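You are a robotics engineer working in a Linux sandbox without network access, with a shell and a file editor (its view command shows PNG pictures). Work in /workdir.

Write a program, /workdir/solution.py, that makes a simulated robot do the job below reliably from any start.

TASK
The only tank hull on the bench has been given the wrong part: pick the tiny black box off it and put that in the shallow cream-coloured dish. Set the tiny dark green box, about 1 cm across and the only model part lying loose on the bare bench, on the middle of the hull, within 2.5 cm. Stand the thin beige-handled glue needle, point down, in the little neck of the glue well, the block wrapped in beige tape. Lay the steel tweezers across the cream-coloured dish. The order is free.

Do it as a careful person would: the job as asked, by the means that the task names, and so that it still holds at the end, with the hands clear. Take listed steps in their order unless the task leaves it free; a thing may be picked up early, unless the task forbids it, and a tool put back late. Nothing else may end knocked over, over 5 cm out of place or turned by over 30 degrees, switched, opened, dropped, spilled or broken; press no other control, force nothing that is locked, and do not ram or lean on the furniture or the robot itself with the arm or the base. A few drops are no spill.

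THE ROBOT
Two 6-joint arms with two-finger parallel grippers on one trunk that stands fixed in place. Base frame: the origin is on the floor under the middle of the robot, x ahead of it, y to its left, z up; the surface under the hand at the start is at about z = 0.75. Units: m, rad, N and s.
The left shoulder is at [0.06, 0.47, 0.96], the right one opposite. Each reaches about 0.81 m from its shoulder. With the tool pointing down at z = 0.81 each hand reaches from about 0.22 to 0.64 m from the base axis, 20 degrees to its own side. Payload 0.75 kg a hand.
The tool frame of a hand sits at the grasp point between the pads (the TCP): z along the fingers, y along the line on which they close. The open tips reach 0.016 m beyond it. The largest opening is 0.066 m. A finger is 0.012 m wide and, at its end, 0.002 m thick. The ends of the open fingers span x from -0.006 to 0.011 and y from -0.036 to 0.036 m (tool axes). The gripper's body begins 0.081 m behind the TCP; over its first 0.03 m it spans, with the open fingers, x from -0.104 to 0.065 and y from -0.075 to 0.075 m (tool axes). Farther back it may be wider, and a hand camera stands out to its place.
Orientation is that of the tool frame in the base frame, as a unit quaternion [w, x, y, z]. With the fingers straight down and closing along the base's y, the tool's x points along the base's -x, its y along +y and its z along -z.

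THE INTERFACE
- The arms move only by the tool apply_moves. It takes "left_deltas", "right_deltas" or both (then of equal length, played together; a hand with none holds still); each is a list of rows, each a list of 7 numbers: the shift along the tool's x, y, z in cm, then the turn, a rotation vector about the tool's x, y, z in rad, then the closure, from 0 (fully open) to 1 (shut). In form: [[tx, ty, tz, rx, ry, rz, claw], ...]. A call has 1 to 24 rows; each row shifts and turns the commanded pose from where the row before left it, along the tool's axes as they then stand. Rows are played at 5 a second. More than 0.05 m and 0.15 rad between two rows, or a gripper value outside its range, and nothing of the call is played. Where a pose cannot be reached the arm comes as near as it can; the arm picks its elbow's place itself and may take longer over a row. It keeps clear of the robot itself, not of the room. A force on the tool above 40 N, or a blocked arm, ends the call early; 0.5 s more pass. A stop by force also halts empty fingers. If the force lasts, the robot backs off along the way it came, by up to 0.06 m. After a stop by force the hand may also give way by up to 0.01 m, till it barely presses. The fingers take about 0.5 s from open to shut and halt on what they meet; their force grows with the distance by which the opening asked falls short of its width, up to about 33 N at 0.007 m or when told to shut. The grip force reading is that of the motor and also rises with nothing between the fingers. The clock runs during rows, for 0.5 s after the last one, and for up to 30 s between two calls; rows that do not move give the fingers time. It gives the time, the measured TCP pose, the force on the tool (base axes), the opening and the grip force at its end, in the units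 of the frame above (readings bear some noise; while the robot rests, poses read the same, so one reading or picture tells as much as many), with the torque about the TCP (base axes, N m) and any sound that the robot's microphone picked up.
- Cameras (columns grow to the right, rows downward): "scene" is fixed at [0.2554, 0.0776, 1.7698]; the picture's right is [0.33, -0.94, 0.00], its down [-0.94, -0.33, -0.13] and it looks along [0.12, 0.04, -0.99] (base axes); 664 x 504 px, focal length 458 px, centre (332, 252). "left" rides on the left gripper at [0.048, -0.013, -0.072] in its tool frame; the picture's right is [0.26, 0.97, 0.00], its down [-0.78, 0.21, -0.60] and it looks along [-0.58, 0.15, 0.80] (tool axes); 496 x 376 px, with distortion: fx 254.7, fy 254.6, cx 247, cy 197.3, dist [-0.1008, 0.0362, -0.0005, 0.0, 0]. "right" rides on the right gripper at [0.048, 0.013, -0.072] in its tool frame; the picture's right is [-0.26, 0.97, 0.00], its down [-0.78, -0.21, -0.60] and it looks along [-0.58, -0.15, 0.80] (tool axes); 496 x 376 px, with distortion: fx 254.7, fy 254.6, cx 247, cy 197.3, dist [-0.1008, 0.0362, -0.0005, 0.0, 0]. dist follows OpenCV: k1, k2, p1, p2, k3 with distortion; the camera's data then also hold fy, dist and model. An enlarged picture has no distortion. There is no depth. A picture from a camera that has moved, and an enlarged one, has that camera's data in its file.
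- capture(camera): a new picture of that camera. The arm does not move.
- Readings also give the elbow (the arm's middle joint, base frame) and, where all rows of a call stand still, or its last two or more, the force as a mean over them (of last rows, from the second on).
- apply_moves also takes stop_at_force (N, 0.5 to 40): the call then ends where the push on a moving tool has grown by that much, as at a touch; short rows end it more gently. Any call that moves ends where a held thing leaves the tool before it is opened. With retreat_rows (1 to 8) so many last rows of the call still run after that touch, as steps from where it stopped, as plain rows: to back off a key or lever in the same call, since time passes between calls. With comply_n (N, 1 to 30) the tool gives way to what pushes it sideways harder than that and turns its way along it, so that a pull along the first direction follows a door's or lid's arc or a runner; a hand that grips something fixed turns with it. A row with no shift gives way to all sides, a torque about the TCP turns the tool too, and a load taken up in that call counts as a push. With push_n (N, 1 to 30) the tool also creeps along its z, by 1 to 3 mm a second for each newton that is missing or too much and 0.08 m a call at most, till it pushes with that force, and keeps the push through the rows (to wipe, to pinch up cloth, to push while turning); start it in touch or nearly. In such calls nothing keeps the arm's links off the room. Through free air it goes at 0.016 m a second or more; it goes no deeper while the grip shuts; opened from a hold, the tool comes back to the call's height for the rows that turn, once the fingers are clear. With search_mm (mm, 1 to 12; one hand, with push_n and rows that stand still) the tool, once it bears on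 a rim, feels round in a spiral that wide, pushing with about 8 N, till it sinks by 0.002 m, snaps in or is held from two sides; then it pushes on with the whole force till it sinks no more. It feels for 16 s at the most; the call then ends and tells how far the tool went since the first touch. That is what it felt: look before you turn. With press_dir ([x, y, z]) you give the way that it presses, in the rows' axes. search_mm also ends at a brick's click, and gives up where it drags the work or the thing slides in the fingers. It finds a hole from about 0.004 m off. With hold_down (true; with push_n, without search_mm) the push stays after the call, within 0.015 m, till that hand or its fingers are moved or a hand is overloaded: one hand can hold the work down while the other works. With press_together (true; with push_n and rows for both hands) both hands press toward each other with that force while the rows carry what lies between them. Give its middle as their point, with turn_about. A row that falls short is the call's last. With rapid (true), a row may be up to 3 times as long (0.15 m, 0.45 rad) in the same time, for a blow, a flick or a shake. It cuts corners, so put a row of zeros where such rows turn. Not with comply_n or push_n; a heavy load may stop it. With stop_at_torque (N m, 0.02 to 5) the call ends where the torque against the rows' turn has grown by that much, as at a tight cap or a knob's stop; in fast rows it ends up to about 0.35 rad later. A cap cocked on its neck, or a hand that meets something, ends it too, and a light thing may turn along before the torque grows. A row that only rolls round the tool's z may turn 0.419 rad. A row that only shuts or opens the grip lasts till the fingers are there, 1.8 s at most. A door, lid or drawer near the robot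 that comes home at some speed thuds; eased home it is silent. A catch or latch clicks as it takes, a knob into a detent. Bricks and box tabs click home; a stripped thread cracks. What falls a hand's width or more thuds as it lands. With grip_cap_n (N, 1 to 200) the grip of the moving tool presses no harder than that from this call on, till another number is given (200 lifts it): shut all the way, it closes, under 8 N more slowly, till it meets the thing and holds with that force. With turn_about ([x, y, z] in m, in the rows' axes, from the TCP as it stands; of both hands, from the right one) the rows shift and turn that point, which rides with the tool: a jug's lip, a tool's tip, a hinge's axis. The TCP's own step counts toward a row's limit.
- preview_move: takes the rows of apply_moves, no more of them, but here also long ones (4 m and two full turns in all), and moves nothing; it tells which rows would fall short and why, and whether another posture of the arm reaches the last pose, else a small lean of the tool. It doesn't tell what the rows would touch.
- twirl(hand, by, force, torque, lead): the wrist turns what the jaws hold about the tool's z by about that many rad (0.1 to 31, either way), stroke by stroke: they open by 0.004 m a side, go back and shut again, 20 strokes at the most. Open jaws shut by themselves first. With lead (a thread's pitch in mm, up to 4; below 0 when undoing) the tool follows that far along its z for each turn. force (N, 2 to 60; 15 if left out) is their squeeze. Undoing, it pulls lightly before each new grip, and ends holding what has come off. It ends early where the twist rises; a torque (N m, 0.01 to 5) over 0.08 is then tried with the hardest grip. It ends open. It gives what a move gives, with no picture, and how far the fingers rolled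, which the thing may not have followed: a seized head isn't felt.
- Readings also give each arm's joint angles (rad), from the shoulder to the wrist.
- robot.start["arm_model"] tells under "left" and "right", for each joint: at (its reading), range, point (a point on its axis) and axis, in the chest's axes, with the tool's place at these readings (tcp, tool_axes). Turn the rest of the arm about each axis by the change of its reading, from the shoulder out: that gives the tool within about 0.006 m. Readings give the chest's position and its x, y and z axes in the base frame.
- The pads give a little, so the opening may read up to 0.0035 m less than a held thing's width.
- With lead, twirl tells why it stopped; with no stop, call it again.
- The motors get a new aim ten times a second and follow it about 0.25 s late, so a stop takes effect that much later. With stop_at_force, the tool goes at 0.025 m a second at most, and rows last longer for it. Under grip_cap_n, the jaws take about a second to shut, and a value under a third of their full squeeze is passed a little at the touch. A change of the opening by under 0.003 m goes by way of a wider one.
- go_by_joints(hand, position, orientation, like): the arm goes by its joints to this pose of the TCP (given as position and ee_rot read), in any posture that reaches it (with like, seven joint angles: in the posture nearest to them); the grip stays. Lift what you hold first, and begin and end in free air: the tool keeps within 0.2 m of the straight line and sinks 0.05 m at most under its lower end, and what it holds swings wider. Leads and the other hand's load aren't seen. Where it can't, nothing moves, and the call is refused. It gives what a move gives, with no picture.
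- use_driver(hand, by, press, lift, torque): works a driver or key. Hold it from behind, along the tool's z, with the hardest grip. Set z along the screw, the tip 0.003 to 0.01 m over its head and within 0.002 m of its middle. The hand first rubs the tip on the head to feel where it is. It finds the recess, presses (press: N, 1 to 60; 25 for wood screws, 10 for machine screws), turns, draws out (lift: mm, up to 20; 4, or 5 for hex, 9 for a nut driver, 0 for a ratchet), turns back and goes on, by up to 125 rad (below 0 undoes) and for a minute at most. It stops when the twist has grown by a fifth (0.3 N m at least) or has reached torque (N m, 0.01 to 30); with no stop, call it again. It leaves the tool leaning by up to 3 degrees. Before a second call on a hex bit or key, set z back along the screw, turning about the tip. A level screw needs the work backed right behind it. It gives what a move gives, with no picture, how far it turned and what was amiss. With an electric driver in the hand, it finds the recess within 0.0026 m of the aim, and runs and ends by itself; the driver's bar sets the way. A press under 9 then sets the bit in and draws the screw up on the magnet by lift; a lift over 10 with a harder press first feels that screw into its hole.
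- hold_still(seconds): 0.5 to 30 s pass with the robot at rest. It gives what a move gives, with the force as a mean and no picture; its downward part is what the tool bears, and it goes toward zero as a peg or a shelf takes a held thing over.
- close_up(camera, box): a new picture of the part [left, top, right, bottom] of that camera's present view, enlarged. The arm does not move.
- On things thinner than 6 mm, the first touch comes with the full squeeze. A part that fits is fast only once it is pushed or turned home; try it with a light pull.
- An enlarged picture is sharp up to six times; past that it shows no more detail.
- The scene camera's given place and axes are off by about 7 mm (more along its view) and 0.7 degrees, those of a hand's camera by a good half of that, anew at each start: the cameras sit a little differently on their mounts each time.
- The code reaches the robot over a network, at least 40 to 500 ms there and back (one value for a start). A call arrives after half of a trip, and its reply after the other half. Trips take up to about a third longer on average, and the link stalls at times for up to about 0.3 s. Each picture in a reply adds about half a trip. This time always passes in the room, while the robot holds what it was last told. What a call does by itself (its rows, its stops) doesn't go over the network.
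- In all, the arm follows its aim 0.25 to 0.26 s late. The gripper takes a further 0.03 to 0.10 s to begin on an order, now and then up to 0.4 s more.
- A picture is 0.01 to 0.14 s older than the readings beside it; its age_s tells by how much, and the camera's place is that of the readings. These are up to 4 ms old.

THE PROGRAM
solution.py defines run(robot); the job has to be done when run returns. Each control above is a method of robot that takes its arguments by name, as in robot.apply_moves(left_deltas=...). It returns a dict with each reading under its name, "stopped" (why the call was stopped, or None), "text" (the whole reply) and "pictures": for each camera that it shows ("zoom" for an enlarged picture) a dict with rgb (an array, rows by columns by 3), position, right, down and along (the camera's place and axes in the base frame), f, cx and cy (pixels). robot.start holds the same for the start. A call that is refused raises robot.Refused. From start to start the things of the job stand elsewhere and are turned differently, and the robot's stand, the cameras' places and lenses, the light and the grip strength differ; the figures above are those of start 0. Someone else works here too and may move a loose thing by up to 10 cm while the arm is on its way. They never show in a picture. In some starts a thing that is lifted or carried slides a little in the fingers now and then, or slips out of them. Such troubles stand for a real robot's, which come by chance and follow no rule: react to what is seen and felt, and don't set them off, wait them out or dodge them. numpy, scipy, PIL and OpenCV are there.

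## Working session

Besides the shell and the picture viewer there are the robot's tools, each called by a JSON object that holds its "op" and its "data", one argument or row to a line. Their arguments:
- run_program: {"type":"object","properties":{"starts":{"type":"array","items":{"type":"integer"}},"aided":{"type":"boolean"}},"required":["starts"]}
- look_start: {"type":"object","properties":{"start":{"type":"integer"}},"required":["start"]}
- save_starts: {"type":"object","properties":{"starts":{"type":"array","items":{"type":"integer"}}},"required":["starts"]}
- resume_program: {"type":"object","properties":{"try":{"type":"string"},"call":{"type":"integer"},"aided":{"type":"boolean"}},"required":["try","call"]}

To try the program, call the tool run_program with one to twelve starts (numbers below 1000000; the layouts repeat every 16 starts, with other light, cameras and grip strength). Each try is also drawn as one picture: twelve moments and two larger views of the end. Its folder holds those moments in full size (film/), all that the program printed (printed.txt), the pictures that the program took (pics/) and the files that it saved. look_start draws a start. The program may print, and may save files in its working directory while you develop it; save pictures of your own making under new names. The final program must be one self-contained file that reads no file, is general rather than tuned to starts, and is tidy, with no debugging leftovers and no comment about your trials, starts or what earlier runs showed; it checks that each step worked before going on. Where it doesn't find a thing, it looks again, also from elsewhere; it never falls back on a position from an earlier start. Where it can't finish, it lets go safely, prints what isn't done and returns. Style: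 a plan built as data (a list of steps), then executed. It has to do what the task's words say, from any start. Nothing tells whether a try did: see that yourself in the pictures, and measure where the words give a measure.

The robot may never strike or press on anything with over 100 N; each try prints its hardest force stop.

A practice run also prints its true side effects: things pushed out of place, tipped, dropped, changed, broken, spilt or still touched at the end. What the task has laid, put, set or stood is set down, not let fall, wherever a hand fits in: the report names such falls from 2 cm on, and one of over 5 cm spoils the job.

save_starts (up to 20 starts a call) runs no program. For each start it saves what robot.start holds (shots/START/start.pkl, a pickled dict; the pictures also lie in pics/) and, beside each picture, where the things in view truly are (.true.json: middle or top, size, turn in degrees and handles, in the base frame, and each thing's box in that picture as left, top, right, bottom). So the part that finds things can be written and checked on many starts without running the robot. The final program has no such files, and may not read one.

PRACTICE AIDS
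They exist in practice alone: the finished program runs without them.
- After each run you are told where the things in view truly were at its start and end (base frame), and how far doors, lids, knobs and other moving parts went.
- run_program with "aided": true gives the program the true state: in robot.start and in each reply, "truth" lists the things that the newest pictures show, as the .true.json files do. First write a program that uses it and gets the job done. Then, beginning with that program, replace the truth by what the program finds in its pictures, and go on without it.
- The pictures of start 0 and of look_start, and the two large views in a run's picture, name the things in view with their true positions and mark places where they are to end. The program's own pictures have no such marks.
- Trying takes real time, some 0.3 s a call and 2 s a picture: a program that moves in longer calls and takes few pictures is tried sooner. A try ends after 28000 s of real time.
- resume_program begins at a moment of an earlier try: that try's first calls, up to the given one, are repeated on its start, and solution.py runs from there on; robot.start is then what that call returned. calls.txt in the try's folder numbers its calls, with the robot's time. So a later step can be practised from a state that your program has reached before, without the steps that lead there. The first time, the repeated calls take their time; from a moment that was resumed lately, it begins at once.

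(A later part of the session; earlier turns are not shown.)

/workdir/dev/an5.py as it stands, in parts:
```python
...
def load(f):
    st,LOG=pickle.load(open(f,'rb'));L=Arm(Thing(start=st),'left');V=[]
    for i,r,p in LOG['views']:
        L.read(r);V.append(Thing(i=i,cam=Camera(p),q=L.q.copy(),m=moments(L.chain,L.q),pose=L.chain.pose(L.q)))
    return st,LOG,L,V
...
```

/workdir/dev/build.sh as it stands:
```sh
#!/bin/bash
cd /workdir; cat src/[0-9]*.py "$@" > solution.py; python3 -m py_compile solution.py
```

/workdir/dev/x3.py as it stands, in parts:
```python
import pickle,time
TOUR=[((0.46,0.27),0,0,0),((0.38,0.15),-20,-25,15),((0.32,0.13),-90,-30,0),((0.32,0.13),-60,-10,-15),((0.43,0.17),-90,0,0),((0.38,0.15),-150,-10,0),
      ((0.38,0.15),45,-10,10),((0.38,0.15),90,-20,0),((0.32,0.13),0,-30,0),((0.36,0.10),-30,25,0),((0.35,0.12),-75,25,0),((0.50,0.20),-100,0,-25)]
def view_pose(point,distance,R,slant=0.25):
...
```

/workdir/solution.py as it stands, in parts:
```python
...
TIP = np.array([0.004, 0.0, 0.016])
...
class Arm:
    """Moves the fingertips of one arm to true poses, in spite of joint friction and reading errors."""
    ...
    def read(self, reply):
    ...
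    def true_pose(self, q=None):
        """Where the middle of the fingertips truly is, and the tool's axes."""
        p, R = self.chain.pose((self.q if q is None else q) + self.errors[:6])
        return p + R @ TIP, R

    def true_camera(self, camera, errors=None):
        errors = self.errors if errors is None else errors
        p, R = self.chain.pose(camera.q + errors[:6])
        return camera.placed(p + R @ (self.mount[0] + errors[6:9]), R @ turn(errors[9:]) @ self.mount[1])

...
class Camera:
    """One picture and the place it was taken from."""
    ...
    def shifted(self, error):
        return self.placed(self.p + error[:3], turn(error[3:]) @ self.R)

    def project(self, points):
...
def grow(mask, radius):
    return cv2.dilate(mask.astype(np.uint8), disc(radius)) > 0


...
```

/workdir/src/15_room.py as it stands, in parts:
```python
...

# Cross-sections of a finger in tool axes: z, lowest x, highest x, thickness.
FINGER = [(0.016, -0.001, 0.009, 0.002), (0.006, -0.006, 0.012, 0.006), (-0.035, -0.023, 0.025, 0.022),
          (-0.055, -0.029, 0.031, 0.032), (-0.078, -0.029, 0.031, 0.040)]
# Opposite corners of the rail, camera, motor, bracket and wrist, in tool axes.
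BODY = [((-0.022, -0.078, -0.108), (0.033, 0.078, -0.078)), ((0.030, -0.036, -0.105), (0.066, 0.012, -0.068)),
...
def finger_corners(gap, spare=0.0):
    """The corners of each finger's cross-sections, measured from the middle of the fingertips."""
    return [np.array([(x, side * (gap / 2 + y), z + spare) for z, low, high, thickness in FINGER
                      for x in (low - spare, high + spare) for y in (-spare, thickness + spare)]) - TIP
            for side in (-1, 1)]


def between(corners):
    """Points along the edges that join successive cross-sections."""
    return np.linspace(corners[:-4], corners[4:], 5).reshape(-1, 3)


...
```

View /workdir/v/t.png

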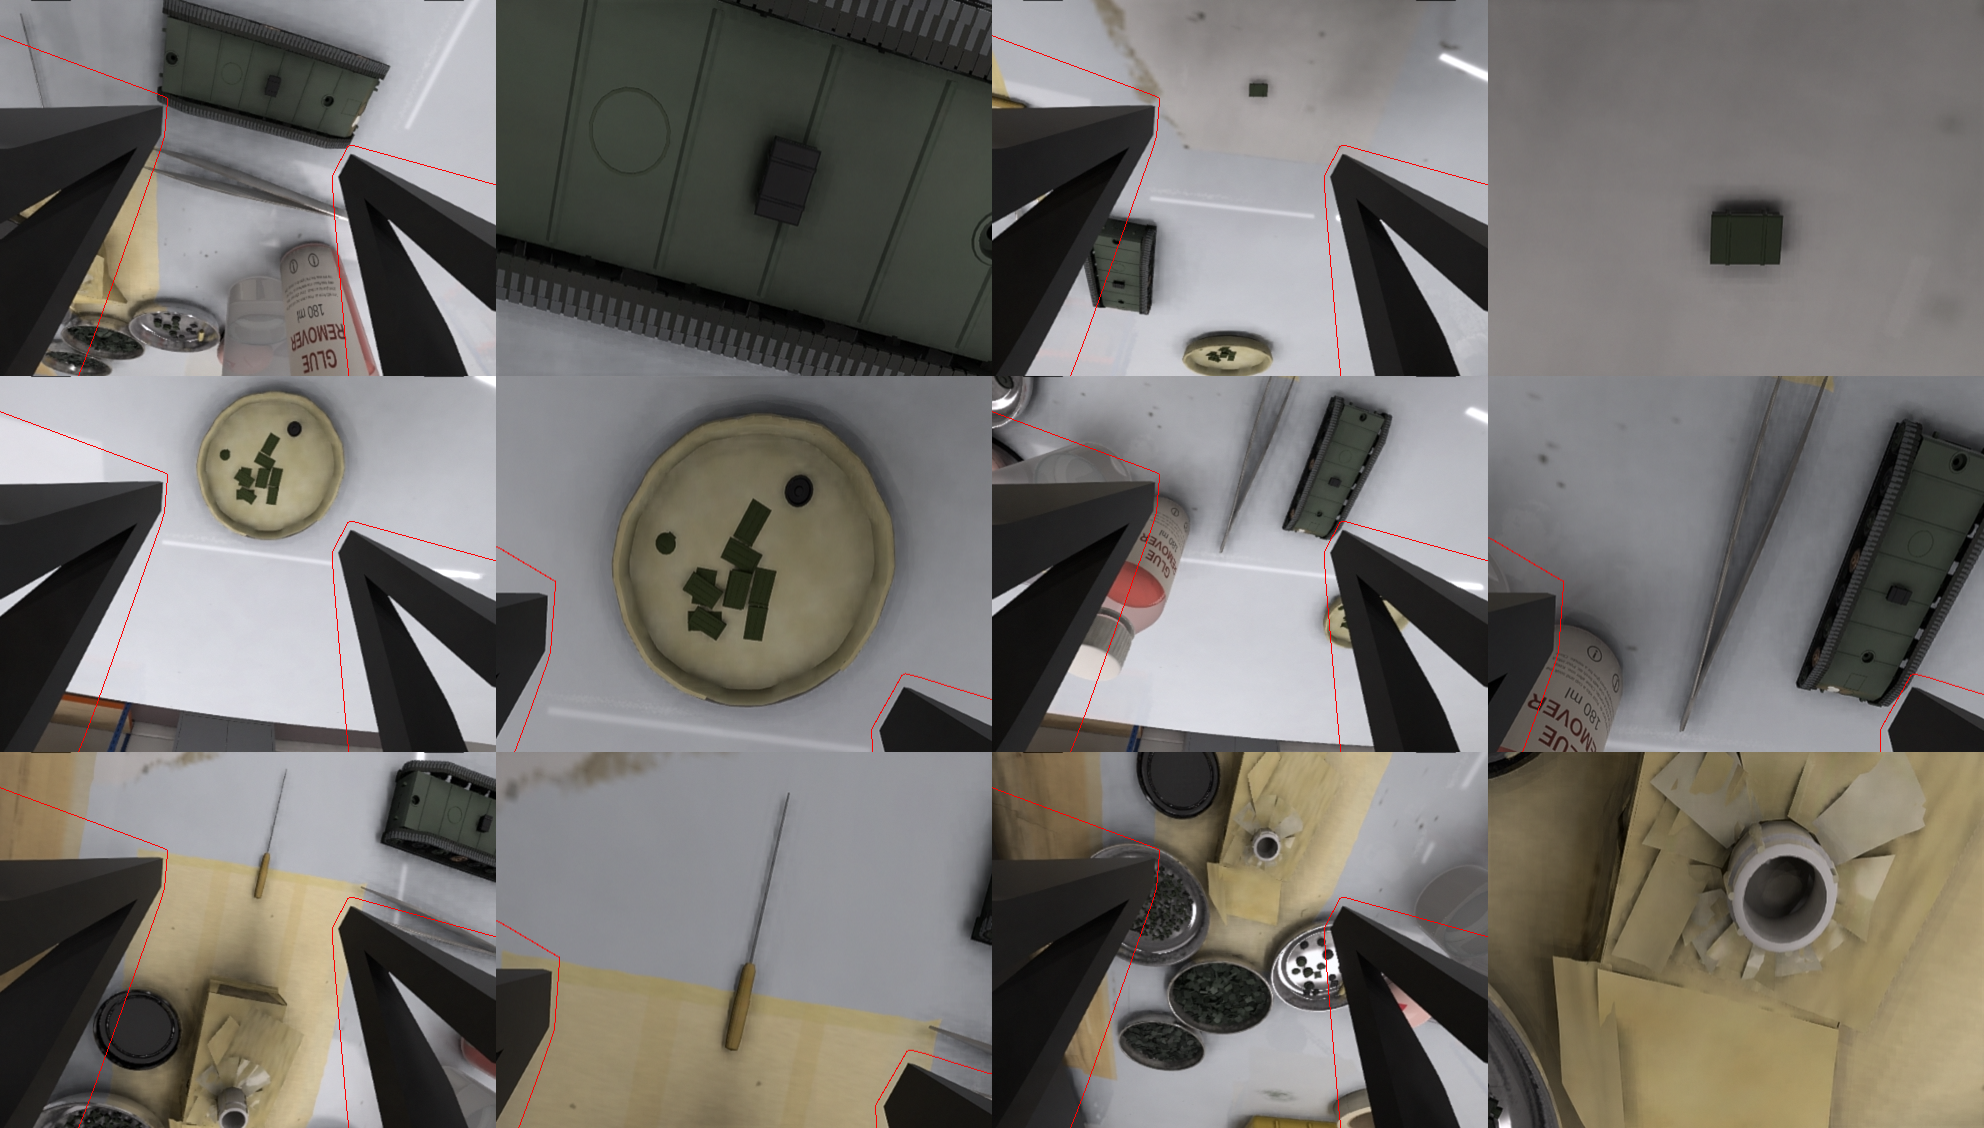

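```bash
cd /workdir; export OMP_NUM_THREADS=1 OPENBLAS_NUM_THREADS=1; python3 - <<'E'
s=open('dev/x3.py').read()
s=s.replace("((0.38,0.15),-20,-25,15)","((0.36,0.2),-20,-15,15)").replace("((0.50,0.20),-100,0,-25)","((0.42,0.22),-100,0,25),((0.40,0.20),-45,0,-25)")
open('dev/x3.py','w').write(s)
s=open('src/15_room.py').read()
a=s.index('# Cross-sections');b=s.index('# Opposite')
s=s[:a]+'''# Cross-sections of a finger in tool axes: z, thickness, and the span in x of its inner and its outer face.
FINGER = [(0.016, 0.002, (-0.001, 0.009), (-0.001, 0.009)), (0.006, 0.006, (-0.005, 0.011), (-0.003, 0.009)),
          (-0.035, 0.022, (-0.020, 0.018), (-0.012, 0.012)), (-0.055, 0.032, (-0.028, 0.022), (-0.016, 0.016)),
          (-0.078, 0.040, (-0.029, 0.031), (-0.029, 0.031))]
'''+s[b:]
a=s.index('    return [np.array([(x, side');b=s.index('def between')
s=s[:a]+'''    return [np.array([(x + grown, side * (gap / 2 + y), z + spare) for z, thickness, inner, outer in FINGER
                      for y, span in ((-spare, inner), (thickness + spare, outer))
                      for x, grown in zip(span, (-spare, spare))]) - TIP for side in (-1, 1)]


'''+s[b:]
open('src/15_room.py','w').write(s)
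E
dev/build.sh dev/x3.py; cat > dev/lib.py <<'E'
import pickle,sys,numpy as np,time,os,glob,cv2
sys.path.insert(0,'/workdir')
from solution import *
np.set_printoptions(linewidth=200,suppress=True,precision=2)
def cam(d):
    c=Camera.__new__(Camera);c.__dict__=dict(d)
    if c.rgb.dtype==np.float16:c.rgb=c.rgb.astype(np.float32)
    return c
def remask(arm,camera,gap=0.066):
    p,R=arm.true_pose(camera.q);hidden=np.zeros(camera.rgb.shape[:2],np.uint8)
    for finger in finger_corners(gap,spare=0.001):
        outline=camera.project(p+between(finger[:-4])@R.T)
        cv2.fillConvexPoly(hidden,cv2.convexHull(np.clip(outline,-3000,3000).astype(np.int32)),1)
    camera.usable=~grow(hidden,2);return camera
def data(s):
    f=sorted(glob.glob(f'/workdir/runs/00[789]_start{s}/log.pkl'))[-1]
    st,LOG=pickle.load(open(f,'rb'));L=Arm(Thing(start=st),'left');L.errors=LOG['errors']
    T={}
    for t in LOG['truth']+[x for n in LOG['near'] for x in n[3]]:
        if 'centre' in t:T.setdefault(t['name'] if t['name']!='stowage box' else 'green' if t['centre'][2]<.758 else 'black',t)
    return Thing(st=st,L=L,T=T,LOG=LOG,whole=cam(LOG['whole']).shifted(LOG['scene']),tiles=[cam(d).shifted(LOG['scene']) for d in LOG['tiles']],
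       views=[remask(L,L.true_camera(cam(d))) for d in LOG['views']],near={k:(remask(L,cam(c)),remask(L,cam(z)),t) for k,c,z,t in LOG['near']})
def paint(sheet,gain=190):
    l,y,r=sheet.light,sheet.yellow,sheet.red
    im=np.clip(np.exp(np.dstack([l-2*y/3,l+y/3-r/2,l+y/3+r/2]))*gain,0,255).astype(np.uint8);im[~sheet.seen]=(90,40,40);return im
def save(ims,cols,name='/workdir/v/t.png'):
    h=max(i.shape[0] for i in ims);w=max(i.shape[1] for i in ims)
    ims=[cv2.copyMakeBorder(i if i.ndim==3 else cv2.cvtColor(i,8),0,h-i.shape[0],0,w-i.shape[1],0) for i in ims]
    while len(ims)%cols:ims.append(ims[0]*0)
    cv2.imwrite(name,np.vstack([np.hstack(ims[i:i+cols]) for i in range(0,len(ims),cols)]))
E
python3 - <<'E'
import sys;sys.path.insert(0,'/workdir/dev')
from lib import *
ims=[]
for s in(0,5):
    d=data(s);c=d.near['green'][0];i=c.rgb[...,::-1].copy();i[cv2.Canny(c.usable.astype(np.uint8)*255,50,100)>0]=(0,0,255);ims.append(i)
save(ims,2)
E
```

```text
(no output)
```

View /workdir/v/t.png

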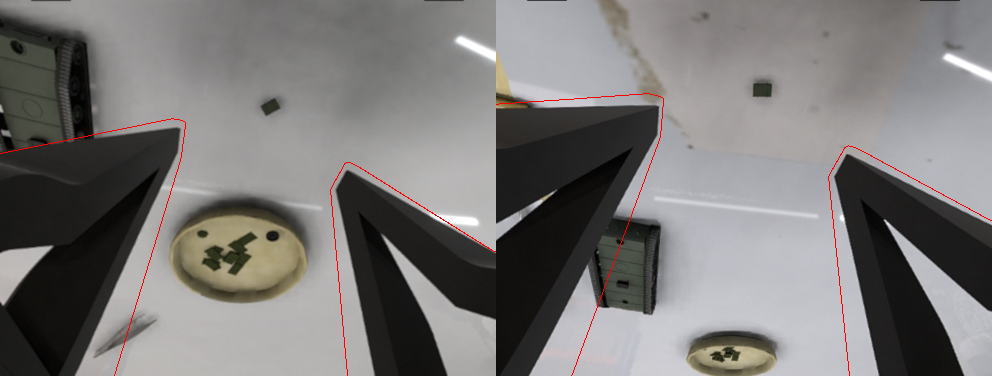

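```bash
cd /workdir; sed -i 's/(-0.035, 0.022, (-0.020, 0.018), (-0.012, 0.012)), (-0.055, 0.032, (-0.028, 0.022), (-0.016, 0.016))/(-0.035, 0.022, (-0.020, 0.020), (-0.012, 0.014)), (-0.055, 0.032, (-0.028, 0.025), (-0.016, 0.018))/' src/15_room.py; dev/build.sh dev/x3.py
```

```text
(no output)
```

{"op": "run_program", "data": {
  "starts": [1,2,3,4,6,7,8,9,10,11,12,13],
  "aided": true
}}

```text
start 1: the program crashed; ended at 65 s after 40 calls; force stops 0; side effects: none; picture: runs/008_start1/film.png
truly, at the start (base frame, m): glue needle middle [0.32, 0.136, 0.752], turned 0.0 degrees; taped glue well middle [0.327, 0.0, 0.769], turned -90.0 degrees; stowage box middle [0.43, 0.17, 0.765], turned -90.0 degrees; dish flaps top [0.485, 0.325, 0.751], turned 75.0 degrees; stowage box middle [0.302, 0.309, 0.751], turned -29.0 degrees; glue-stained reject hull middle [0.43, 0.17, 0.759], turned 0.0 degrees; steel tweezers middle [0.626, 0.149, 0.754], turned 23.0 degrees; taped flap dish middle [0.485, 0.325, 0.756], turned 75.0 degrees; lid middle [0.474, -0.002, 0.868], turned 70.0 degrees; lid middle [0.5, 0.05, 0.878], turned -134.0 degrees; glue bottle middle [0.474, -0.002, 0.811], turned 70.0 degrees; hatch cover middle [0.383, -0.066, 0.752], turned -90.0 degrees; hatch cover middle [0.395, -0.06, 0.752], turned -50.0 degrees; hatch cover middle [0.387, -0.082, 0.755], turned 110.0 degrees; hatch cover middle [0.404, -0.069, 0.755], turned -20.0 degrees; spare wheel middle [0.387, -0.081, 0.753], turned -90.0 degrees
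truly, at the end (base frame, m): glue needle middle [0.32, 0.136, 0.752], turned 0.0 degrees; taped glue well middle [0.327, 0.0, 0.769], turned -90.0 degrees; stowage box middle [0.43, 0.17, 0.765], turned -90.0 degrees; dish flaps top [0.485, 0.325, 0.751], turned 75.0 degrees; glue-stained reject hull middle [0.43, 0.17, 0.759], turned 0.0 degrees; steel tweezers middle [0.626, 0.149, 0.754], turned 23.0 degrees; taped flap dish middle [0.485, 0.325, 0.756], turned 75.0 degrees; mud flap middle [0.479, 0.303, 0.754], turned -5.0 degrees; mud flap middle [0.472, 0.313, 0.754], turned 174.0 degrees; mud flap middle [0.478, 0.303, 0.752], turned -153.0 degrees; hatch cover middle [0.453, 0.321, 0.752], turned 75.0 degrees; mud flap middle [0.472, 0.314, 0.752], turned 107.0 degrees; mud flap middle [0.483, 0.32, 0.754], turned 105.0 degrees; mud flap middle [0.483, 0.319, 0.752], turned 107.0 degrees; mud flap middle [0.495, 0.311, 0.752], turned 111.0 degrees; mud flap middle [0.478, 0.33, 0.752], turned 1.0 degrees
truly, parts that move: dial turns from 0 (shut) to 355 (open) degrees: 0 at the start, 0 to 0 on the way, 0 at the end; tweezer arm turns from 0 (shut) to 6 (open) degrees: -0 at the start, -0 to -0 on the way, -0 at the end
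cal 563 8 [-1.   0.2 -0.5  2.1 -1.4 -2.4]
Traceback (most recent call last):
  File "solution.py", line 644, in run
    blocks=[block(C[k],.035,.89) for k in('glue bottle','glue remover bottle')]+[block(C['taped glue well'],.06,.79),block((0,0),9,.77)]
                  ~^^^
KeyError: 'glue remover bottle'

start 2: the program crashed; ended at 63 s after 35 calls; force stops 0; side effects: none; picture: runs/008_start2/film.png
truly, at the start (base frame, m): glue needle middle [0.32, 0.136, 0.752], turned 0.0 degrees; taped glue well middle [0.366, 0.051, 0.769], turned 82.0 degrees; stowage box middle [0.43, 0.17, 0.765], turned -90.0 degrees; dish flaps top [0.397, 0.263, 0.751], turned -86.0 degrees; glue-stained reject hull middle [0.43, 0.17, 0.759], turned 0.0 degrees; steel tweezers middle [0.58, 0.132, 0.754], turned 153.0 degrees; taped flap dish middle [0.397, 0.263, 0.756], turned -86.0 degrees; lid middle [0.474, -0.002, 0.868], turned 70.0 degrees; lid middle [0.5, 0.05, 0.878], turned -134.0 degrees; glue bottle middle [0.474, -0.002, 0.811], turned 70.0 degrees; hatch cover middle [0.383, -0.066, 0.752], turned -90.0 degrees; hatch cover middle [0.395, -0.06, 0.752], turned -50.0 degrees; hatch cover middle [0.387, -0.082, 0.755], turned 110.0 degrees; hatch cover middle [0.404, -0.069, 0.755], turned -20.0 degrees; wheel dish middle [0.407, -0.079, 0.757], turned -90.0 degrees; hatch cover middle [0.396, -0.092, 0.755], turned -80.0 degrees
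truly, at the end (base frame, m): glue needle middle [0.32, 0.136, 0.752], turned 0.0 degrees; taped glue well middle [0.366, 0.051, 0.769], turned 82.0 degrees; stowage box middle [0.43, 0.17, 0.765], turned -90.0 degrees; dish flaps top [0.397, 0.263, 0.751], turned -86.0 degrees; glue-stained reject hull middle [0.43, 0.17, 0.759], turned 0.0 degrees; steel tweezers middle [0.58, 0.132, 0.754], turned 153.0 degrees; taped flap dish middle [0.397, 0.263, 0.756], turned -86.0 degrees; hatch cover middle [0.426, 0.277, 0.752], turned -86.0 degrees; mud flap middle [0.406, 0.278, 0.754], turned 13.0 degrees; mud flap middle [0.41, 0.251, 0.752], turned 108.0 degrees; mud flap middle [0.397, 0.269, 0.754], turned -55.0 degrees; mud flap middle [0.405, 0.26, 0.752], turned -160.0 degrees; mud flap middle [0.406, 0.277, 0.752], turned -53.0 degrees; spare wheel middle [0.407, 0.234, 0.753], turned -86.0 degrees; mud flap middle [0.397, 0.27, 0.752], turned -54.0 degrees; mud flap middle [0.396, 0.285, 0.754], turned -166.0 degrees
truly, parts that move: dial turns from 0 (shut) to 355 (open) degrees: 0 at the start, 0 to 0 on the way, 0 at the end
cal 606 8 [-0.3  0.3 -0.6  0.8 -3.8 -2.1]
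Traceback (most recent call last):
  File "solution.py", line 644, in run
    blocks=[block(C[k],.035,.89) for k in('glue bottle','glue remover bottle')]+[block(C['taped glue well'],.06,.79),block((0,0),9,.77)]
                  ~^^^
KeyError: 'glue remover bottle'

start 3: the program crashed; ended at 71 s after 41 calls; force stops 0; side effects: none; picture: runs/008_start3/film.png
truly, at the start (base frame, m): glue needle middle [0.32, 0.136, 0.752], turned 0.0 degrees; taped glue well middle [0.327, 0.0, 0.769], turned -90.0 degrees; stowage box middle [0.43, 0.17, 0.765], turned -90.0 degrees; dish flaps top [0.412, 0.349, 0.751], turned -116.0 degrees; glue-stained reject hull middle [0.43, 0.17, 0.759], turned 0.0 degrees; steel tweezers middle [0.636, 0.139, 0.754], turned 144.0 degrees; taped flap dish middle [0.412, 0.349, 0.756], turned -116.0 degrees; lid middle [0.474, -0.002, 0.868], turned 70.0 degrees; lid middle [0.5, 0.05, 0.878], turned -134.0 degrees; glue bottle middle [0.474, -0.002, 0.811], turned 70.0 degrees; glue remover bottle middle [0.5, 0.05, 0.816], turned -134.0 degrees; black dipping cap middle [0.274, 0.023, 0.754], turned -90.0 degrees; hatch cover middle [0.395, -0.06, 0.752], turned -50.0 degrees; hatch cover middle [0.383, -0.066, 0.752], turned -90.0 degrees; hatch cover middle [0.404, -0.069, 0.755], turned -20.0 degrees; hatch cover middle [0.387, -0.082, 0.755], turned 110.0 degrees
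truly, at the end (base frame, m): glue needle middle [0.32, 0.136, 0.752], turned 0.0 degrees; taped glue well middle [0.327, 0.0, 0.769], turned -90.0 degrees; stowage box middle [0.43, 0.17, 0.765], turned -90.0 degrees; dish flaps top [0.412, 0.349, 0.751], turned -116.0 degrees; glue-stained reject hull middle [0.43, 0.17, 0.759], turned 0.0 degrees; steel tweezers middle [0.636, 0.139, 0.754], turned 144.0 degrees; taped flap dish middle [0.412, 0.349, 0.756], turned -116.0 degrees; glue remover bottle middle [0.5, 0.05, 0.816], turned -134.0 degrees; lid middle [0.5, 0.05, 0.878], turned -134.0 degrees; glue bottle middle [0.474, -0.002, 0.811], turned 70.0 degrees; lid middle [0.474, -0.002, 0.868], turned 70.0 degrees; mud flap middle [0.418, 0.343, 0.752], turned 169.0 degrees; black dipping cap middle [0.274, 0.023, 0.754], turned -90.0 degrees; mud flap middle [0.407, 0.351, 0.752], turned 96.0 degrees; mud flap middle [0.415, 0.354, 0.754], turned -86.0 degrees; mud flap middle [0.427, 0.358, 0.754], turned -18.0 degrees
cal 588 8 [-0.3  0.3 -0.7  0.4 -1.9 -1.6]
Traceback (most recent call last):
  File "solution.py", line 649, in run
    Rr=tool_axes(*np.radians([f,pp,0]));tip=view_pose(C[k]+(.02*UP if 'well' in k else 0),dist,Rr)
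                                                      ~^^^
KeyError: 'green'

start 4: the program ran to its end; ended at 91 s after 62 calls; force stops 0; side effects: none; picture: runs/008_start4/film.png
truly, at the start (base frame, m): glue needle middle [0.32, 0.136, 0.752], turned 0.0 degrees; taped glue well middle [0.327, 0.0, 0.769], turned -90.0 degrees; stowage box middle [0.43, 0.17, 0.765], turned -90.0 degrees; dish flaps top [0.553, 0.357, 0.751], turned -124.0 degrees; stowage box middle [0.316, 0.278, 0.751], turned -37.0 degrees; glue-stained reject hull middle [0.43, 0.17, 0.759], turned 0.0 degrees; steel tweezers middle [0.656, 0.238, 0.754], turned -97.0 degrees; taped flap dish middle [0.553, 0.357, 0.756], turned -124.0 degrees; lid middle [0.474, -0.002, 0.868], turned 70.0 degrees; lid middle [0.5, 0.05, 0.878], turned -134.0 degrees; black dipping cap middle [0.274, 0.023, 0.754], turned -90.0 degrees; hook dish middle [0.261, -0.063, 0.757], turned -90.0 degrees; glue bottle middle [0.474, -0.002, 0.811], turned 70.0 degrees; glue remover bottle middle [0.5, 0.05, 0.816], turned -134.0 degrees; wheel dish middle [0.407, -0.079, 0.757], turned -90.0 degrees; spare wheel middle [0.423, -0.055, 0.753], turned -90.0 degrees
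truly, at the end (base frame, m): glue needle middle [0.32, 0.136, 0.752], turned 0.0 degrees; taped glue well middle [0.327, 0.0, 0.769], turned -90.0 degrees; dish flaps top [0.553, 0.357, 0.751], turned -124.0 degrees; glue-stained reject hull middle [0.43, 0.17, 0.759], turned 0.0 degrees; steel tweezers middle [0.656, 0.238, 0.754], turned -97.0 degrees; taped flap dish middle [0.553, 0.357, 0.756], turned -124.0 degrees; counting scale middle [0.31, -0.68, 0.759], turned -87.0 degrees; lid middle [0.5, 0.05, 0.878], turned -134.0 degrees; reject bin middle [0.555, -0.47, 0.813], turned -90.0 degrees; counting scale tare button middle [0.227, -0.739, 0.769], slid to -0.0 (shut 0.0, open 0.002); mud flap middle [0.548, 0.373, 0.752], turned -88.0 degrees; mud flap middle [0.556, 0.339, 0.752], turned 70.0 degrees; lid middle [0.474, -0.002, 0.868], turned 70.0 degrees; glue remover bottle middle [0.5, 0.05, 0.816], turned -134.0 degrees; mud flap middle [0.566, 0.375, 0.754], turned 157.0 degrees; mud flap middle [0.569, 0.364, 0.754], turned -25.0 degrees
truly, parts that move: dial turns from 0 (shut) to 355 (open) degrees: 0 at the start, 0 to 0 on the way, 0 at the end; tweezer arm turns from 0 (shut) to 6 (open) degrees: -0 at the start, -0 to -0 on the way, -0 at the end; counting scale tare button slides from 0 (shut) to 2 (open) mm: -0 at the start, -0 to -0 on the way, -0 at the end
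cal 602 8 [ 0.9 -0.2  0.7 -0.8  0.3 -2.7]

start 6: the program ran to its end; ended at 96 s after 62 calls; force stops 0; side effects: none; picture: runs/008_start6/film.png
truly, at the start (base frame, m): glue needle middle [0.32, 0.136, 0.752], turned 0.0 degrees; taped glue well middle [0.327, 0.0, 0.769], turned -90.0 degrees; stowage box middle [0.43, 0.17, 0.765], turned -90.0 degrees; dish flaps top [0.5, 0.289, 0.751], turned -61.0 degrees; stowage box middle [0.331, 0.209, 0.751], turned 127.0 degrees; glue-stained reject hull middle [0.43, 0.17, 0.759], turned 0.0 degrees; steel tweezers middle [0.478, 0.12, 0.754], turned -177.0 degrees; taped flap dish middle [0.5, 0.289, 0.756], turned -61.0 degrees; lid middle [0.474, -0.002, 0.868], turned 70.0 degrees; lid middle [0.5, 0.05, 0.878], turned -134.0 degrees; black dipping cap middle [0.274, 0.023, 0.754], turned -90.0 degrees; hook dish middle [0.261, -0.063, 0.757], turned -90.0 degrees; glue bottle middle [0.474, -0.002, 0.811], turned 70.0 degrees; wheel dish middle [0.407, -0.079, 0.757], turned -90.0 degrees; glue remover bottle middle [0.5, 0.05, 0.816], turned -134.0 degrees; plate dish middle [0.33, -0.134, 0.757], turned -90.0 degrees
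truly, at the end (base frame, m): glue needle middle [0.32, 0.136, 0.752], turned 0.0 degrees; taped glue well middle [0.327, 0.0, 0.769], turned -90.0 degrees; glue-stained reject hull middle [0.43, 0.17, 0.759], turned 0.0 degrees; steel tweezers middle [0.478, 0.12, 0.754], turned -177.0 degrees; taped flap dish middle [0.5, 0.289, 0.756], turned -61.0 degrees; counting scale middle [0.31, -0.68, 0.759], turned -87.0 degrees; mud flap middle [0.483, 0.291, 0.752], turned -25.0 degrees; mud flap middle [0.508, 0.29, 0.752], turned -135.0 degrees; mud flap middle [0.517, 0.284, 0.752], turned 133.0 degrees; lid middle [0.5, 0.05, 0.878], turned -134.0 degrees; spare wheel middle [0.522, 0.266, 0.753], turned -61.0 degrees; reject bin middle [0.555, -0.47, 0.813], turned -90.0 degrees; counting scale tare button middle [0.227, -0.739, 0.769], slid to -0.0 (shut 0.0, open 0.002); tweezer arm middle [0.477, 0.113, 0.754], turned to -0.0 degrees (shut 0.0, open 6.0); lid middle [0.474, -0.002, 0.868], turned 70.0 degrees; glue remover bottle middle [0.5, 0.05, 0.816], turned -134.0 degrees
truly, parts that move: dial turns from 0 (shut) to 355 (open) degrees: 0 at the start, 0 to 0 on the way, 0 at the end; tweezer arm turns from 0 (shut) to 6 (open) degrees: -0 at the start, -0 to -0 on the way, -0 at the end; counting scale tare button slides from 0 (shut) to 2 (open) mm: -0 at the start, -0 to -0 on the way, -0 at the end
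cal 644 8 [ 0.1 -0.4  0.6  1.   0.2 -1.6]

start 7: the program ran to its end; ended at 98 s after 63 calls; force stops 0; side effects: none; picture: runs/008_start7/film.png
truly, at the start (base frame, m): glue needle middle [0.32, 0.136, 0.752], turned 0.0 degrees; taped glue well middle [0.327, 0.0, 0.769], turned -90.0 degrees; stowage box middle [0.43, 0.17, 0.765], turned -90.0 degrees; dish flaps top [0.623, 0.279, 0.751], turned -75.0 degrees; glue-stained reject hull middle [0.43, 0.17, 0.759], turned 0.0 degrees; steel tweezers middle [0.647, 0.142, 0.754], turned 149.0 degrees; taped flap dish middle [0.623, 0.279, 0.756], turned -75.0 degrees; lid middle [0.474, -0.002, 0.868], turned 70.0 degrees; lid middle [0.5, 0.05, 0.878], turned -134.0 degrees; glue bottle middle [0.474, -0.002, 0.811], turned 70.0 degrees; hatch cover middle [0.383, -0.066, 0.752], turned -90.0 degrees; hatch cover middle [0.395, -0.06, 0.752], turned -50.0 degrees; hatch cover middle [0.387, -0.082, 0.755], turned 110.0 degrees; hatch cover middle [0.404, -0.069, 0.755], turned -20.0 degrees; spare wheel middle [0.387, -0.081, 0.753], turned -90.0 degrees; wheel dish middle [0.407, -0.079, 0.757], turned -90.0 degrees
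truly, at the end (base frame, m): glue needle middle [0.32, 0.136, 0.752], turned 0.0 degrees; taped glue well middle [0.327, 0.0, 0.769], turned -90.0 degrees; dish flaps top [0.623, 0.279, 0.751], turned -75.0 degrees; glue-stained reject hull middle [0.43, 0.17, 0.759], turned 0.0 degrees; steel tweezers middle [0.647, 0.142, 0.754], turned 149.0 degrees; taped flap dish middle [0.623, 0.279, 0.756], turned -75.0 degrees; counting scale middle [0.31, -0.68, 0.759], turned -87.0 degrees; lid middle [0.5, 0.05, 0.878], turned -134.0 degrees; reject bin middle [0.555, -0.47, 0.813], turned -90.0 degrees; counting scale tare button middle [0.227, -0.739, 0.769], slid to -0.0 (shut 0.0, open 0.002); lid middle [0.474, -0.002, 0.868], turned 70.0 degrees; glue remover bottle middle [0.5, 0.05, 0.816], turned -134.0 degrees; black dipping cap middle [0.274, 0.023, 0.754], turned -90.0 degrees; hatch dish middle [0.286, -0.22, 0.757], turned -90.0 degrees; glue bottle middle [0.474, -0.002, 0.811], turned 70.0 degrees; tow hook middle [0.287, -0.047, 0.754], turned 1.0 degrees
truly, parts that move: dial turns from 0 (shut) to 355 (open) degrees: 0 at the start, 0 to 0 on the way, 0 at the end; tweezer arm turns from 0 (shut) to 6 (open) degrees: -0 at the start, -0 to -0 on the way, -0 at the end; counting scale tare button slides from 0 (shut) to 2 (open) mm: -0 at the start, -0 to -0 on the way, -0 at the end
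cal 613 7 [-1.1 -0.4  0.3  2.6 -0.7  1.5]

start 8: the program crashed; ended at 70 s after 44 calls; force stops 0; side effects: none; picture: runs/008_start8/film.png
truly, at the start (base frame, m): glue needle middle [0.32, 0.136, 0.752], turned 0.0 degrees; taped glue well middle [0.327, 0.0, 0.769], turned -90.0 degrees; stowage box middle [0.43, 0.17, 0.765], turned -90.0 degrees; dish flaps top [0.634, 0.259, 0.751], turned 117.0 degrees; glue-stained reject hull middle [0.43, 0.17, 0.759], turned 0.0 degrees; steel tweezers middle [0.646, 0.118, 0.754], turned -125.0 degrees; taped flap dish middle [0.634, 0.259, 0.756], turned 117.0 degrees; lid middle [0.474, -0.002, 0.868], turned 70.0 degrees; lid middle [0.5, 0.05, 0.878], turned -134.0 degrees; glue bottle middle [0.474, -0.002, 0.811], turned 70.0 degrees; hatch cover middle [0.383, -0.066, 0.752], turned -90.0 degrees; hatch cover middle [0.387, -0.082, 0.755], turned 110.0 degrees; hatch cover middle [0.395, -0.06, 0.752], turned -50.0 degrees; hatch cover middle [0.404, -0.069, 0.755], turned -20.0 degrees; hatch cover middle [0.396, -0.092, 0.755], turned -80.0 degrees; wheel dish middle [0.407, -0.079, 0.757], turned -90.0 degrees
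truly, at the end (base frame, m): glue needle middle [0.32, 0.136, 0.752], turned 0.0 degrees; taped glue well middle [0.327, 0.0, 0.769], turned -90.0 degrees; stowage box middle [0.43, 0.17, 0.765], turned -90.0 degrees; dish flaps top [0.634, 0.259, 0.751], turned 117.0 degrees; glue-stained reject hull middle [0.43, 0.17, 0.759], turned 0.0 degrees; steel tweezers middle [0.646, 0.118, 0.754], turned -125.0 degrees; taped flap dish middle [0.634, 0.259, 0.756], turned 117.0 degrees; glue remover bottle middle [0.5, 0.05, 0.816], turned -134.0 degrees; lid middle [0.5, 0.05, 0.878], turned -134.0 degrees; glue bottle middle [0.474, -0.002, 0.811], turned 70.0 degrees; lid middle [0.474, -0.002, 0.868], turned 70.0 degrees; black dipping cap middle [0.274, 0.023, 0.754], turned -90.0 degrees; hatch cover middle [0.404, -0.069, 0.755], turned -20.0 degrees; spare wheel middle [0.405, -0.07, 0.753], turned -90.0 degrees; tweezer arm middle [0.652, 0.113, 0.754], turned to -0.0 degrees (shut 0.0, open 6.0); mud flap middle [0.636, 0.254, 0.754], turned 147.0 degrees
truly, parts that move: dial turns from 0 (shut) to 355 (open) degrees: 0 at the start, 0 to 0 on the way, 0 at the end; tweezer arm turns from 0 (shut) to 6 (open) degrees: -0 at the start, -0 to -0 on the way, -0 at the end
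cal 555 9 [ 0.3 -0.2  0.4 -0.9 -1.   1.2]
Traceback (most recent call last):
  File "solution.py", line 649, in run
    Rr=tool_axes(*np.radians([f,pp,0]));tip=view_pose(C[k]+(.02*UP if 'well' in k else 0),dist,Rr)
                                                      ~^^^
KeyError: 'green'

start 9: the program crashed; ended at 68 s after 44 calls; force stops 0; side effects: none; picture: runs/008_start9/film.png
truly, at the start (base frame, m): glue needle middle [0.32, 0.136, 0.752], turned 0.0 degrees; taped glue well middle [0.356, 0.043, 0.769], turned 4.0 degrees; stowage box middle [0.43, 0.17, 0.765], turned -90.0 degrees; dish flaps top [0.475, 0.369, 0.751], turned -158.0 degrees; glue-stained reject hull middle [0.43, 0.17, 0.759], turned 0.0 degrees; steel tweezers middle [0.641, 0.094, 0.754], turned 14.0 degrees; taped flap dish middle [0.475, 0.369, 0.756], turned -158.0 degrees; lid middle [0.474, -0.002, 0.868], turned 70.0 degrees; lid middle [0.5, 0.05, 0.878], turned -134.0 degrees; glue bottle middle [0.474, -0.002, 0.811], turned 70.0 degrees; glue remover bottle middle [0.5, 0.05, 0.816], turned -134.0 degrees; hatch cover middle [0.383, -0.066, 0.752], turned -90.0 degrees; hatch cover middle [0.395, -0.06, 0.752], turned -50.0 degrees; hatch cover middle [0.404, -0.069, 0.755], turned -20.0 degrees; hatch cover middle [0.387, -0.082, 0.755], turned 110.0 degrees; spare wheel middle [0.423, -0.055, 0.753], turned -90.0 degrees
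truly, at the end (base frame, m): glue needle middle [0.32, 0.136, 0.752], turned 0.0 degrees; taped glue well middle [0.356, 0.043, 0.769], turned 4.0 degrees; stowage box middle [0.43, 0.17, 0.765], turned -90.0 degrees; dish flaps top [0.475, 0.369, 0.751], turned -158.0 degrees; glue-stained reject hull middle [0.43, 0.17, 0.759], turned 0.0 degrees; steel tweezers middle [0.641, 0.094, 0.754], turned 14.0 degrees; taped flap dish middle [0.475, 0.369, 0.756], turned -158.0 degrees; glue remover bottle middle [0.5, 0.05, 0.816], turned -134.0 degrees; lid middle [0.5, 0.05, 0.878], turned -134.0 degrees; glue bottle middle [0.474, -0.002, 0.811], turned 70.0 degrees; lid middle [0.474, -0.002, 0.868], turned 70.0 degrees; mud flap middle [0.468, 0.353, 0.752], turned 36.0 degrees; tweezer arm middle [0.64, 0.101, 0.754], turned to -0.0 degrees (shut 0.0, open 6.0); black dipping cap middle [0.274, 0.023, 0.754], turned -90.0 degrees; mud flap middle [0.492, 0.365, 0.754], turned -59.0 degrees; mud flap middle [0.472, 0.374, 0.752], turned 54.0 degrees
truly, parts that move: dial turns from 0 (shut) to 355 (open) degrees: 0 at the start, 0 to 0 on the way, 0 at the end; tweezer arm turns from 0 (shut) to 6 (open) degrees: -0 at the start, -0 to -0 on the way, -0 at the end
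cal 566 9 [-0.1  0.1  0.2  0.2  1.2  1.8]
Traceback (most recent call last):
  File "solution.py", line 649, in run
    Rr=tool_axes(*np.radians([f,pp,0]));tip=view_pose(C[k]+(.02*UP if 'well' in k else 0),dist,Rr)
                                                      ~^^^
KeyError: 'green'

start 10: the program ran to its end; ended at 95 s after 62 calls; force stops 0; side effects: none; picture: runs/008_start10/film.png
truly, at the start (base frame, m): glue needle middle [0.32, 0.136, 0.752], turned 0.0 degrees; taped glue well middle [0.327, 0.0, 0.769], turned -90.0 degrees; stowage box middle [0.43, 0.17, 0.765], turned -90.0 degrees; dish flaps top [0.443, 0.328, 0.751], turned -104.0 degrees; stowage box middle [0.296, 0.323, 0.751], turned 108.0 degrees; glue-stained reject hull middle [0.43, 0.17, 0.759], turned 0.0 degrees; steel tweezers middle [0.646, 0.214, 0.754], turned -144.0 degrees; taped flap dish middle [0.443, 0.328, 0.756], turned -104.0 degrees; lid middle [0.474, -0.002, 0.868], turned 70.0 degrees; lid middle [0.5, 0.05, 0.878], turned -134.0 degrees; glue bottle middle [0.474, -0.002, 0.811], turned 70.0 degrees; glue remover bottle middle [0.5, 0.05, 0.816], turned -134.0 degrees; hatch cover middle [0.383, -0.066, 0.752], turned -90.0 degrees; hatch cover middle [0.395, -0.06, 0.752], turned -50.0 degrees; hatch cover middle [0.404, -0.069, 0.755], turned -20.0 degrees; black dipping cap middle [0.274, 0.023, 0.754], turned -90.0 degrees
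truly, at the end (base frame, m): glue needle middle [0.32, 0.136, 0.752], turned 0.0 degrees; taped glue well middle [0.327, 0.0, 0.769], turned -90.0 degrees; glue-stained reject hull middle [0.43, 0.17, 0.759], turned 0.0 degrees; steel tweezers middle [0.646, 0.214, 0.754], turned -144.0 degrees; taped flap dish middle [0.443, 0.328, 0.756], turned -104.0 degrees; mud flap middle [0.452, 0.312, 0.752], turned 90.0 degrees; counting scale middle [0.31, -0.68, 0.759], turned -87.0 degrees; lid middle [0.5, 0.05, 0.878], turned -134.0 degrees; reject bin middle [0.555, -0.47, 0.813], turned -90.0 degrees; counting scale tare button middle [0.227, -0.739, 0.769], slid to -0.0 (shut 0.0, open 0.002); lid middle [0.474, -0.002, 0.868], turned 70.0 degrees; glue remover bottle middle [0.5, 0.05, 0.816], turned -134.0 degrees; hatch dish middle [0.286, -0.221, 0.757], turned -90.0 degrees; black dipping cap middle [0.274, 0.023, 0.754], turned -90.0 degrees; glue bottle middle [0.474, -0.002, 0.811], turned 70.0 degrees; tow hook middle [0.248, -0.037, 0.754], turned -175.0 degrees
truly, parts that move: dial turns from 0 (shut) to 355 (open) degrees: 0 at the start, 0 to 0 on the way, 0 at the end; tweezer arm turns from 0 (shut) to 6 (open) degrees: -0 at the start, -0 to -0 on the way, -0 at the end; counting scale tare button slides from 0 (shut) to 2 (open) mm: -0 at the start, -0 to -0 on the way, -0 at the end
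cal 656 8 [ 0.5  0.3 -0.4 -1.5  0.   6.4]

start 11: the program crashed; ended at 72 s after 40 calls; force stops 0; side effects: none; picture: runs/008_start11/film.png
truly, at the start (base frame, m): glue needle middle [0.32, 0.136, 0.752], turned 0.0 degrees; taped glue well middle [0.327, 0.0, 0.769], turned -90.0 degrees; stowage box middle [0.43, 0.17, 0.765], turned -90.0 degrees; dish flaps top [0.58, 0.332, 0.751], turned 19.0 degrees; stowage box middle [0.36, 0.241, 0.751], turned -142.0 degrees; glue-stained reject hull middle [0.43, 0.17, 0.759], turned 0.0 degrees; steel tweezers middle [0.574, 0.136, 0.754], turned 84.0 degrees; taped flap dish middle [0.58, 0.332, 0.756], turned 19.0 degrees; lid middle [0.474, -0.002, 0.868], turned 70.0 degrees; black dipping cap middle [0.274, 0.023, 0.754], turned -90.0 degrees; lid middle [0.5, 0.05, 0.878], turned -134.0 degrees; hook dish middle [0.261, -0.062, 0.757], turned -90.0 degrees; glue bottle middle [0.474, -0.002, 0.811], turned 70.0 degrees; hatch cover middle [0.383, -0.066, 0.752], turned -90.0 degrees; wheel dish middle [0.407, -0.079, 0.757], turned -90.0 degrees; spare wheel middle [0.423, -0.055, 0.753], turned -90.0 degrees
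truly, at the end (base frame, m): glue needle middle [0.32, 0.136, 0.752], turned 0.0 degrees; taped glue well middle [0.327, 0.0, 0.769], turned -90.0 degrees; stowage box middle [0.43, 0.17, 0.765], turned -90.0 degrees; dish flaps top [0.58, 0.332, 0.751], turned 19.0 degrees; stowage box middle [0.36, 0.241, 0.751], turned -142.0 degrees; glue-stained reject hull middle [0.43, 0.17, 0.759], turned 0.0 degrees; steel tweezers middle [0.574, 0.136, 0.754], turned 84.0 degrees; taped flap dish middle [0.58, 0.332, 0.756], turned 19.0 degrees; lid middle [0.5, 0.05, 0.878], turned -134.0 degrees; mud flap middle [0.558, 0.325, 0.754], turned -61.0 degrees; mud flap middle [0.558, 0.326, 0.752], turned 150.0 degrees; mud flap middle [0.563, 0.337, 0.754], turned 117.0 degrees; mud flap middle [0.564, 0.337, 0.752], turned 51.0 degrees; mud flap middle [0.574, 0.316, 0.752], turned 54.0 degrees; mud flap middle [0.574, 0.331, 0.754], turned 49.0 degrees; mud flap middle [0.573, 0.331, 0.752], turned 50.0 degrees
truly, parts that move: dial turns from 0 (shut) to 355 (open) degrees: 0 at the start, 0 to 0 on the way, 0 at the end; tweezer arm turns from 0 (shut) to 6 (open) degrees: -0 at the start, -0 to -0 on the way, -0 at the end
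cal 542 9 [-0.1 -0.1  0.2 -0.  -0.2 -0.5]
Traceback (most recent call last):
  File "solution.py", line 644, in run
    blocks=[block(C[k],.035,.89) for k in('glue bottle','glue remover bottle')]+[block(C['taped glue well'],.06,.79),block((0,0),9,.77)]
                  ~^^^
KeyError: 'glue remover bottle'

start 12: the program crashed; ended at 63 s after 40 calls; force stops 0; side effects: none; picture: runs/008_start12/film.png
truly, at the start (base frame, m): glue needle middle [0.32, 0.186, 0.752], turned 0.0 degrees; taped glue well middle [0.327, 0.05, 0.769], turned -90.0 degrees; stowage box middle [0.43, 0.22, 0.765], turned -90.0 degrees; dish flaps top [0.501, 0.368, 0.751], turned -19.0 degrees; glue-stained reject hull middle [0.43, 0.22, 0.759], turned 0.0 degrees; steel tweezers middle [0.419, 0.171, 0.754], turned -4.0 degrees; taped flap dish middle [0.501, 0.368, 0.756], turned -19.0 degrees; mud flap middle [0.48, 0.376, 0.754], turned -98.0 degrees; mud flap middle [0.49, 0.382, 0.754], turned 80.0 degrees; reject bin middle [0.555, -0.42, 0.813], turned -90.0 degrees; mud flap middle [0.487, 0.359, 0.752], turned 17.0 degrees; mud flap middle [0.496, 0.37, 0.754], turned 12.0 degrees; mud flap middle [0.5, 0.362, 0.752], turned -166.0 degrees; mud flap middle [0.506, 0.374, 0.752], turned -93.0 degrees; mud flap middle [0.517, 0.376, 0.752], turned 175.0 degrees; spare wheel middle [0.532, 0.366, 0.753], turned -19.0 degrees
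truly, at the end (base frame, m): glue needle middle [0.32, 0.186, 0.752], turned 0.0 degrees; taped glue well middle [0.327, 0.05, 0.769], turned -90.0 degrees; stowage box middle [0.43, 0.22, 0.765], turned -90.0 degrees; dish flaps top [0.501, 0.368, 0.751], turned -19.0 degrees; stowage box middle [0.432, 0.321, 0.751], turned 0.0 degrees; glue-stained reject hull middle [0.43, 0.22, 0.759], turned 0.0 degrees; steel tweezers middle [0.419, 0.171, 0.754], turned -4.0 degrees; taped flap dish middle [0.501, 0.368, 0.756], turned -19.0 degrees; lid middle [0.5, 0.1, 0.878], turned -134.0 degrees; tweezer arm middle [0.42, 0.179, 0.754], turned to -0.0 degrees (shut 0.0, open 6.0); mud flap middle [0.487, 0.359, 0.752], turned 17.0 degrees; mud flap middle [0.48, 0.376, 0.754], turned -98.0 degrees; mud flap middle [0.5, 0.362, 0.752], turned -166.0 degrees; mud flap middle [0.496, 0.37, 0.754], turned 12.0 degrees; mud flap middle [0.48, 0.377, 0.752], turned 113.0 degrees; glue remover bottle middle [0.5, 0.1, 0.816], turned -134.0 degrees
truly, parts that move: dial turns from 0 (shut) to 355 (open) degrees: 0 at the start, 0 to 0 on the way, 0 at the end; tweezer arm turns from 0 (shut) to 6 (open) degrees: -0 at the start, -0 to -0 on the way, -0 at the end
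cal 610 8 [ 0.7  0.6 -0.9 -2.9 -0.1 -0.3]
Traceback (most recent call last):
  File "solution.py", line 644, in run
    blocks=[block(C[k],.035,.89) for k in('glue bottle','glue remover bottle')]+[block(C['taped glue well'],.06,.79),block((0,0),9,.77)]
                  ~^^^
KeyError: 'glue bottle'

start 13: the program ran to its end; ended at 101 s after 61 calls; force stops 0; side effects: none; picture: runs/008_start13/film.png
truly, at the start (base frame, m): glue needle middle [0.32, 0.136, 0.752], turned 0.0 degrees; taped glue well middle [0.327, 0.0, 0.769], turned -90.0 degrees; stowage box middle [0.43, 0.17, 0.765], turned -90.0 degrees; dish flaps top [0.475, 0.38, 0.751], turned 21.0 degrees; stowage box middle [0.408, 0.292, 0.751], turned 131.0 degrees; glue-stained reject hull middle [0.43, 0.17, 0.759], turned 0.0 degrees; steel tweezers middle [0.631, 0.09, 0.754], turned -39.0 degrees; taped flap dish middle [0.475, 0.38, 0.756], turned 21.0 degrees; lid middle [0.474, -0.002, 0.868], turned 70.0 degrees; lid middle [0.5, 0.05, 0.878], turned -134.0 degrees; glue bottle middle [0.474, -0.002, 0.811], turned 70.0 degrees; mud flap middle [0.458, 0.384, 0.754], turned 119.0 degrees; mud flap middle [0.454, 0.373, 0.754], turned -59.0 degrees; hatch cover middle [0.383, -0.066, 0.752], turned -90.0 degrees; glue remover bottle middle [0.5, 0.05, 0.816], turned -134.0 degrees; hatch cover middle [0.387, -0.082, 0.755], turned 110.0 degrees
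truly, at the end (base frame, m): glue needle middle [0.32, 0.136, 0.752], turned 0.0 degrees; taped glue well middle [0.327, 0.0, 0.769], turned -90.0 degrees; glue-stained reject hull middle [0.43, 0.17, 0.759], turned 0.0 degrees; steel tweezers middle [0.631, 0.09, 0.754], turned -39.0 degrees; taped flap dish middle [0.475, 0.38, 0.756], turned 21.0 degrees; counting scale middle [0.31, -0.68, 0.759], turned -87.0 degrees; lid middle [0.5, 0.05, 0.878], turned -134.0 degrees; reject bin middle [0.555, -0.47, 0.813], turned -90.0 degrees; counting scale tare button middle [0.227, -0.739, 0.769], slid to -0.0 (shut 0.0, open 0.002); lid middle [0.474, -0.002, 0.868], turned 70.0 degrees; glue remover bottle middle [0.5, 0.05, 0.816], turned -134.0 degrees; hatch dish middle [0.286, -0.22, 0.757], turned -90.0 degrees; black dipping cap middle [0.274, 0.023, 0.754], turned -90.0 degrees; glue bottle middle [0.474, -0.002, 0.811], turned 70.0 degrees; tow hook middle [0.248, -0.037, 0.754], turned -175.0 degrees; masking tape middle [0.605, -0.32, 0.762], turned -90.0 degrees
truly, parts that move: dial turns from 0 (shut) to 355 (open) degrees: 0 at the start, 0 to 0 on the way, 0 at the end; tweezer arm turns from 0 (shut) to 6 (open) degrees: -0 at the start, -0 to -0 on the way, -0 at the end; counting scale tare button slides from 0 (shut) to 2 (open) mm: -0 at the start, -0 to -0 on the way, -0 at the end
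cal 636 9 [ 0.2 -0.1  0.4 -1.2 -0.  -0.6]
no view steel tweezers
```

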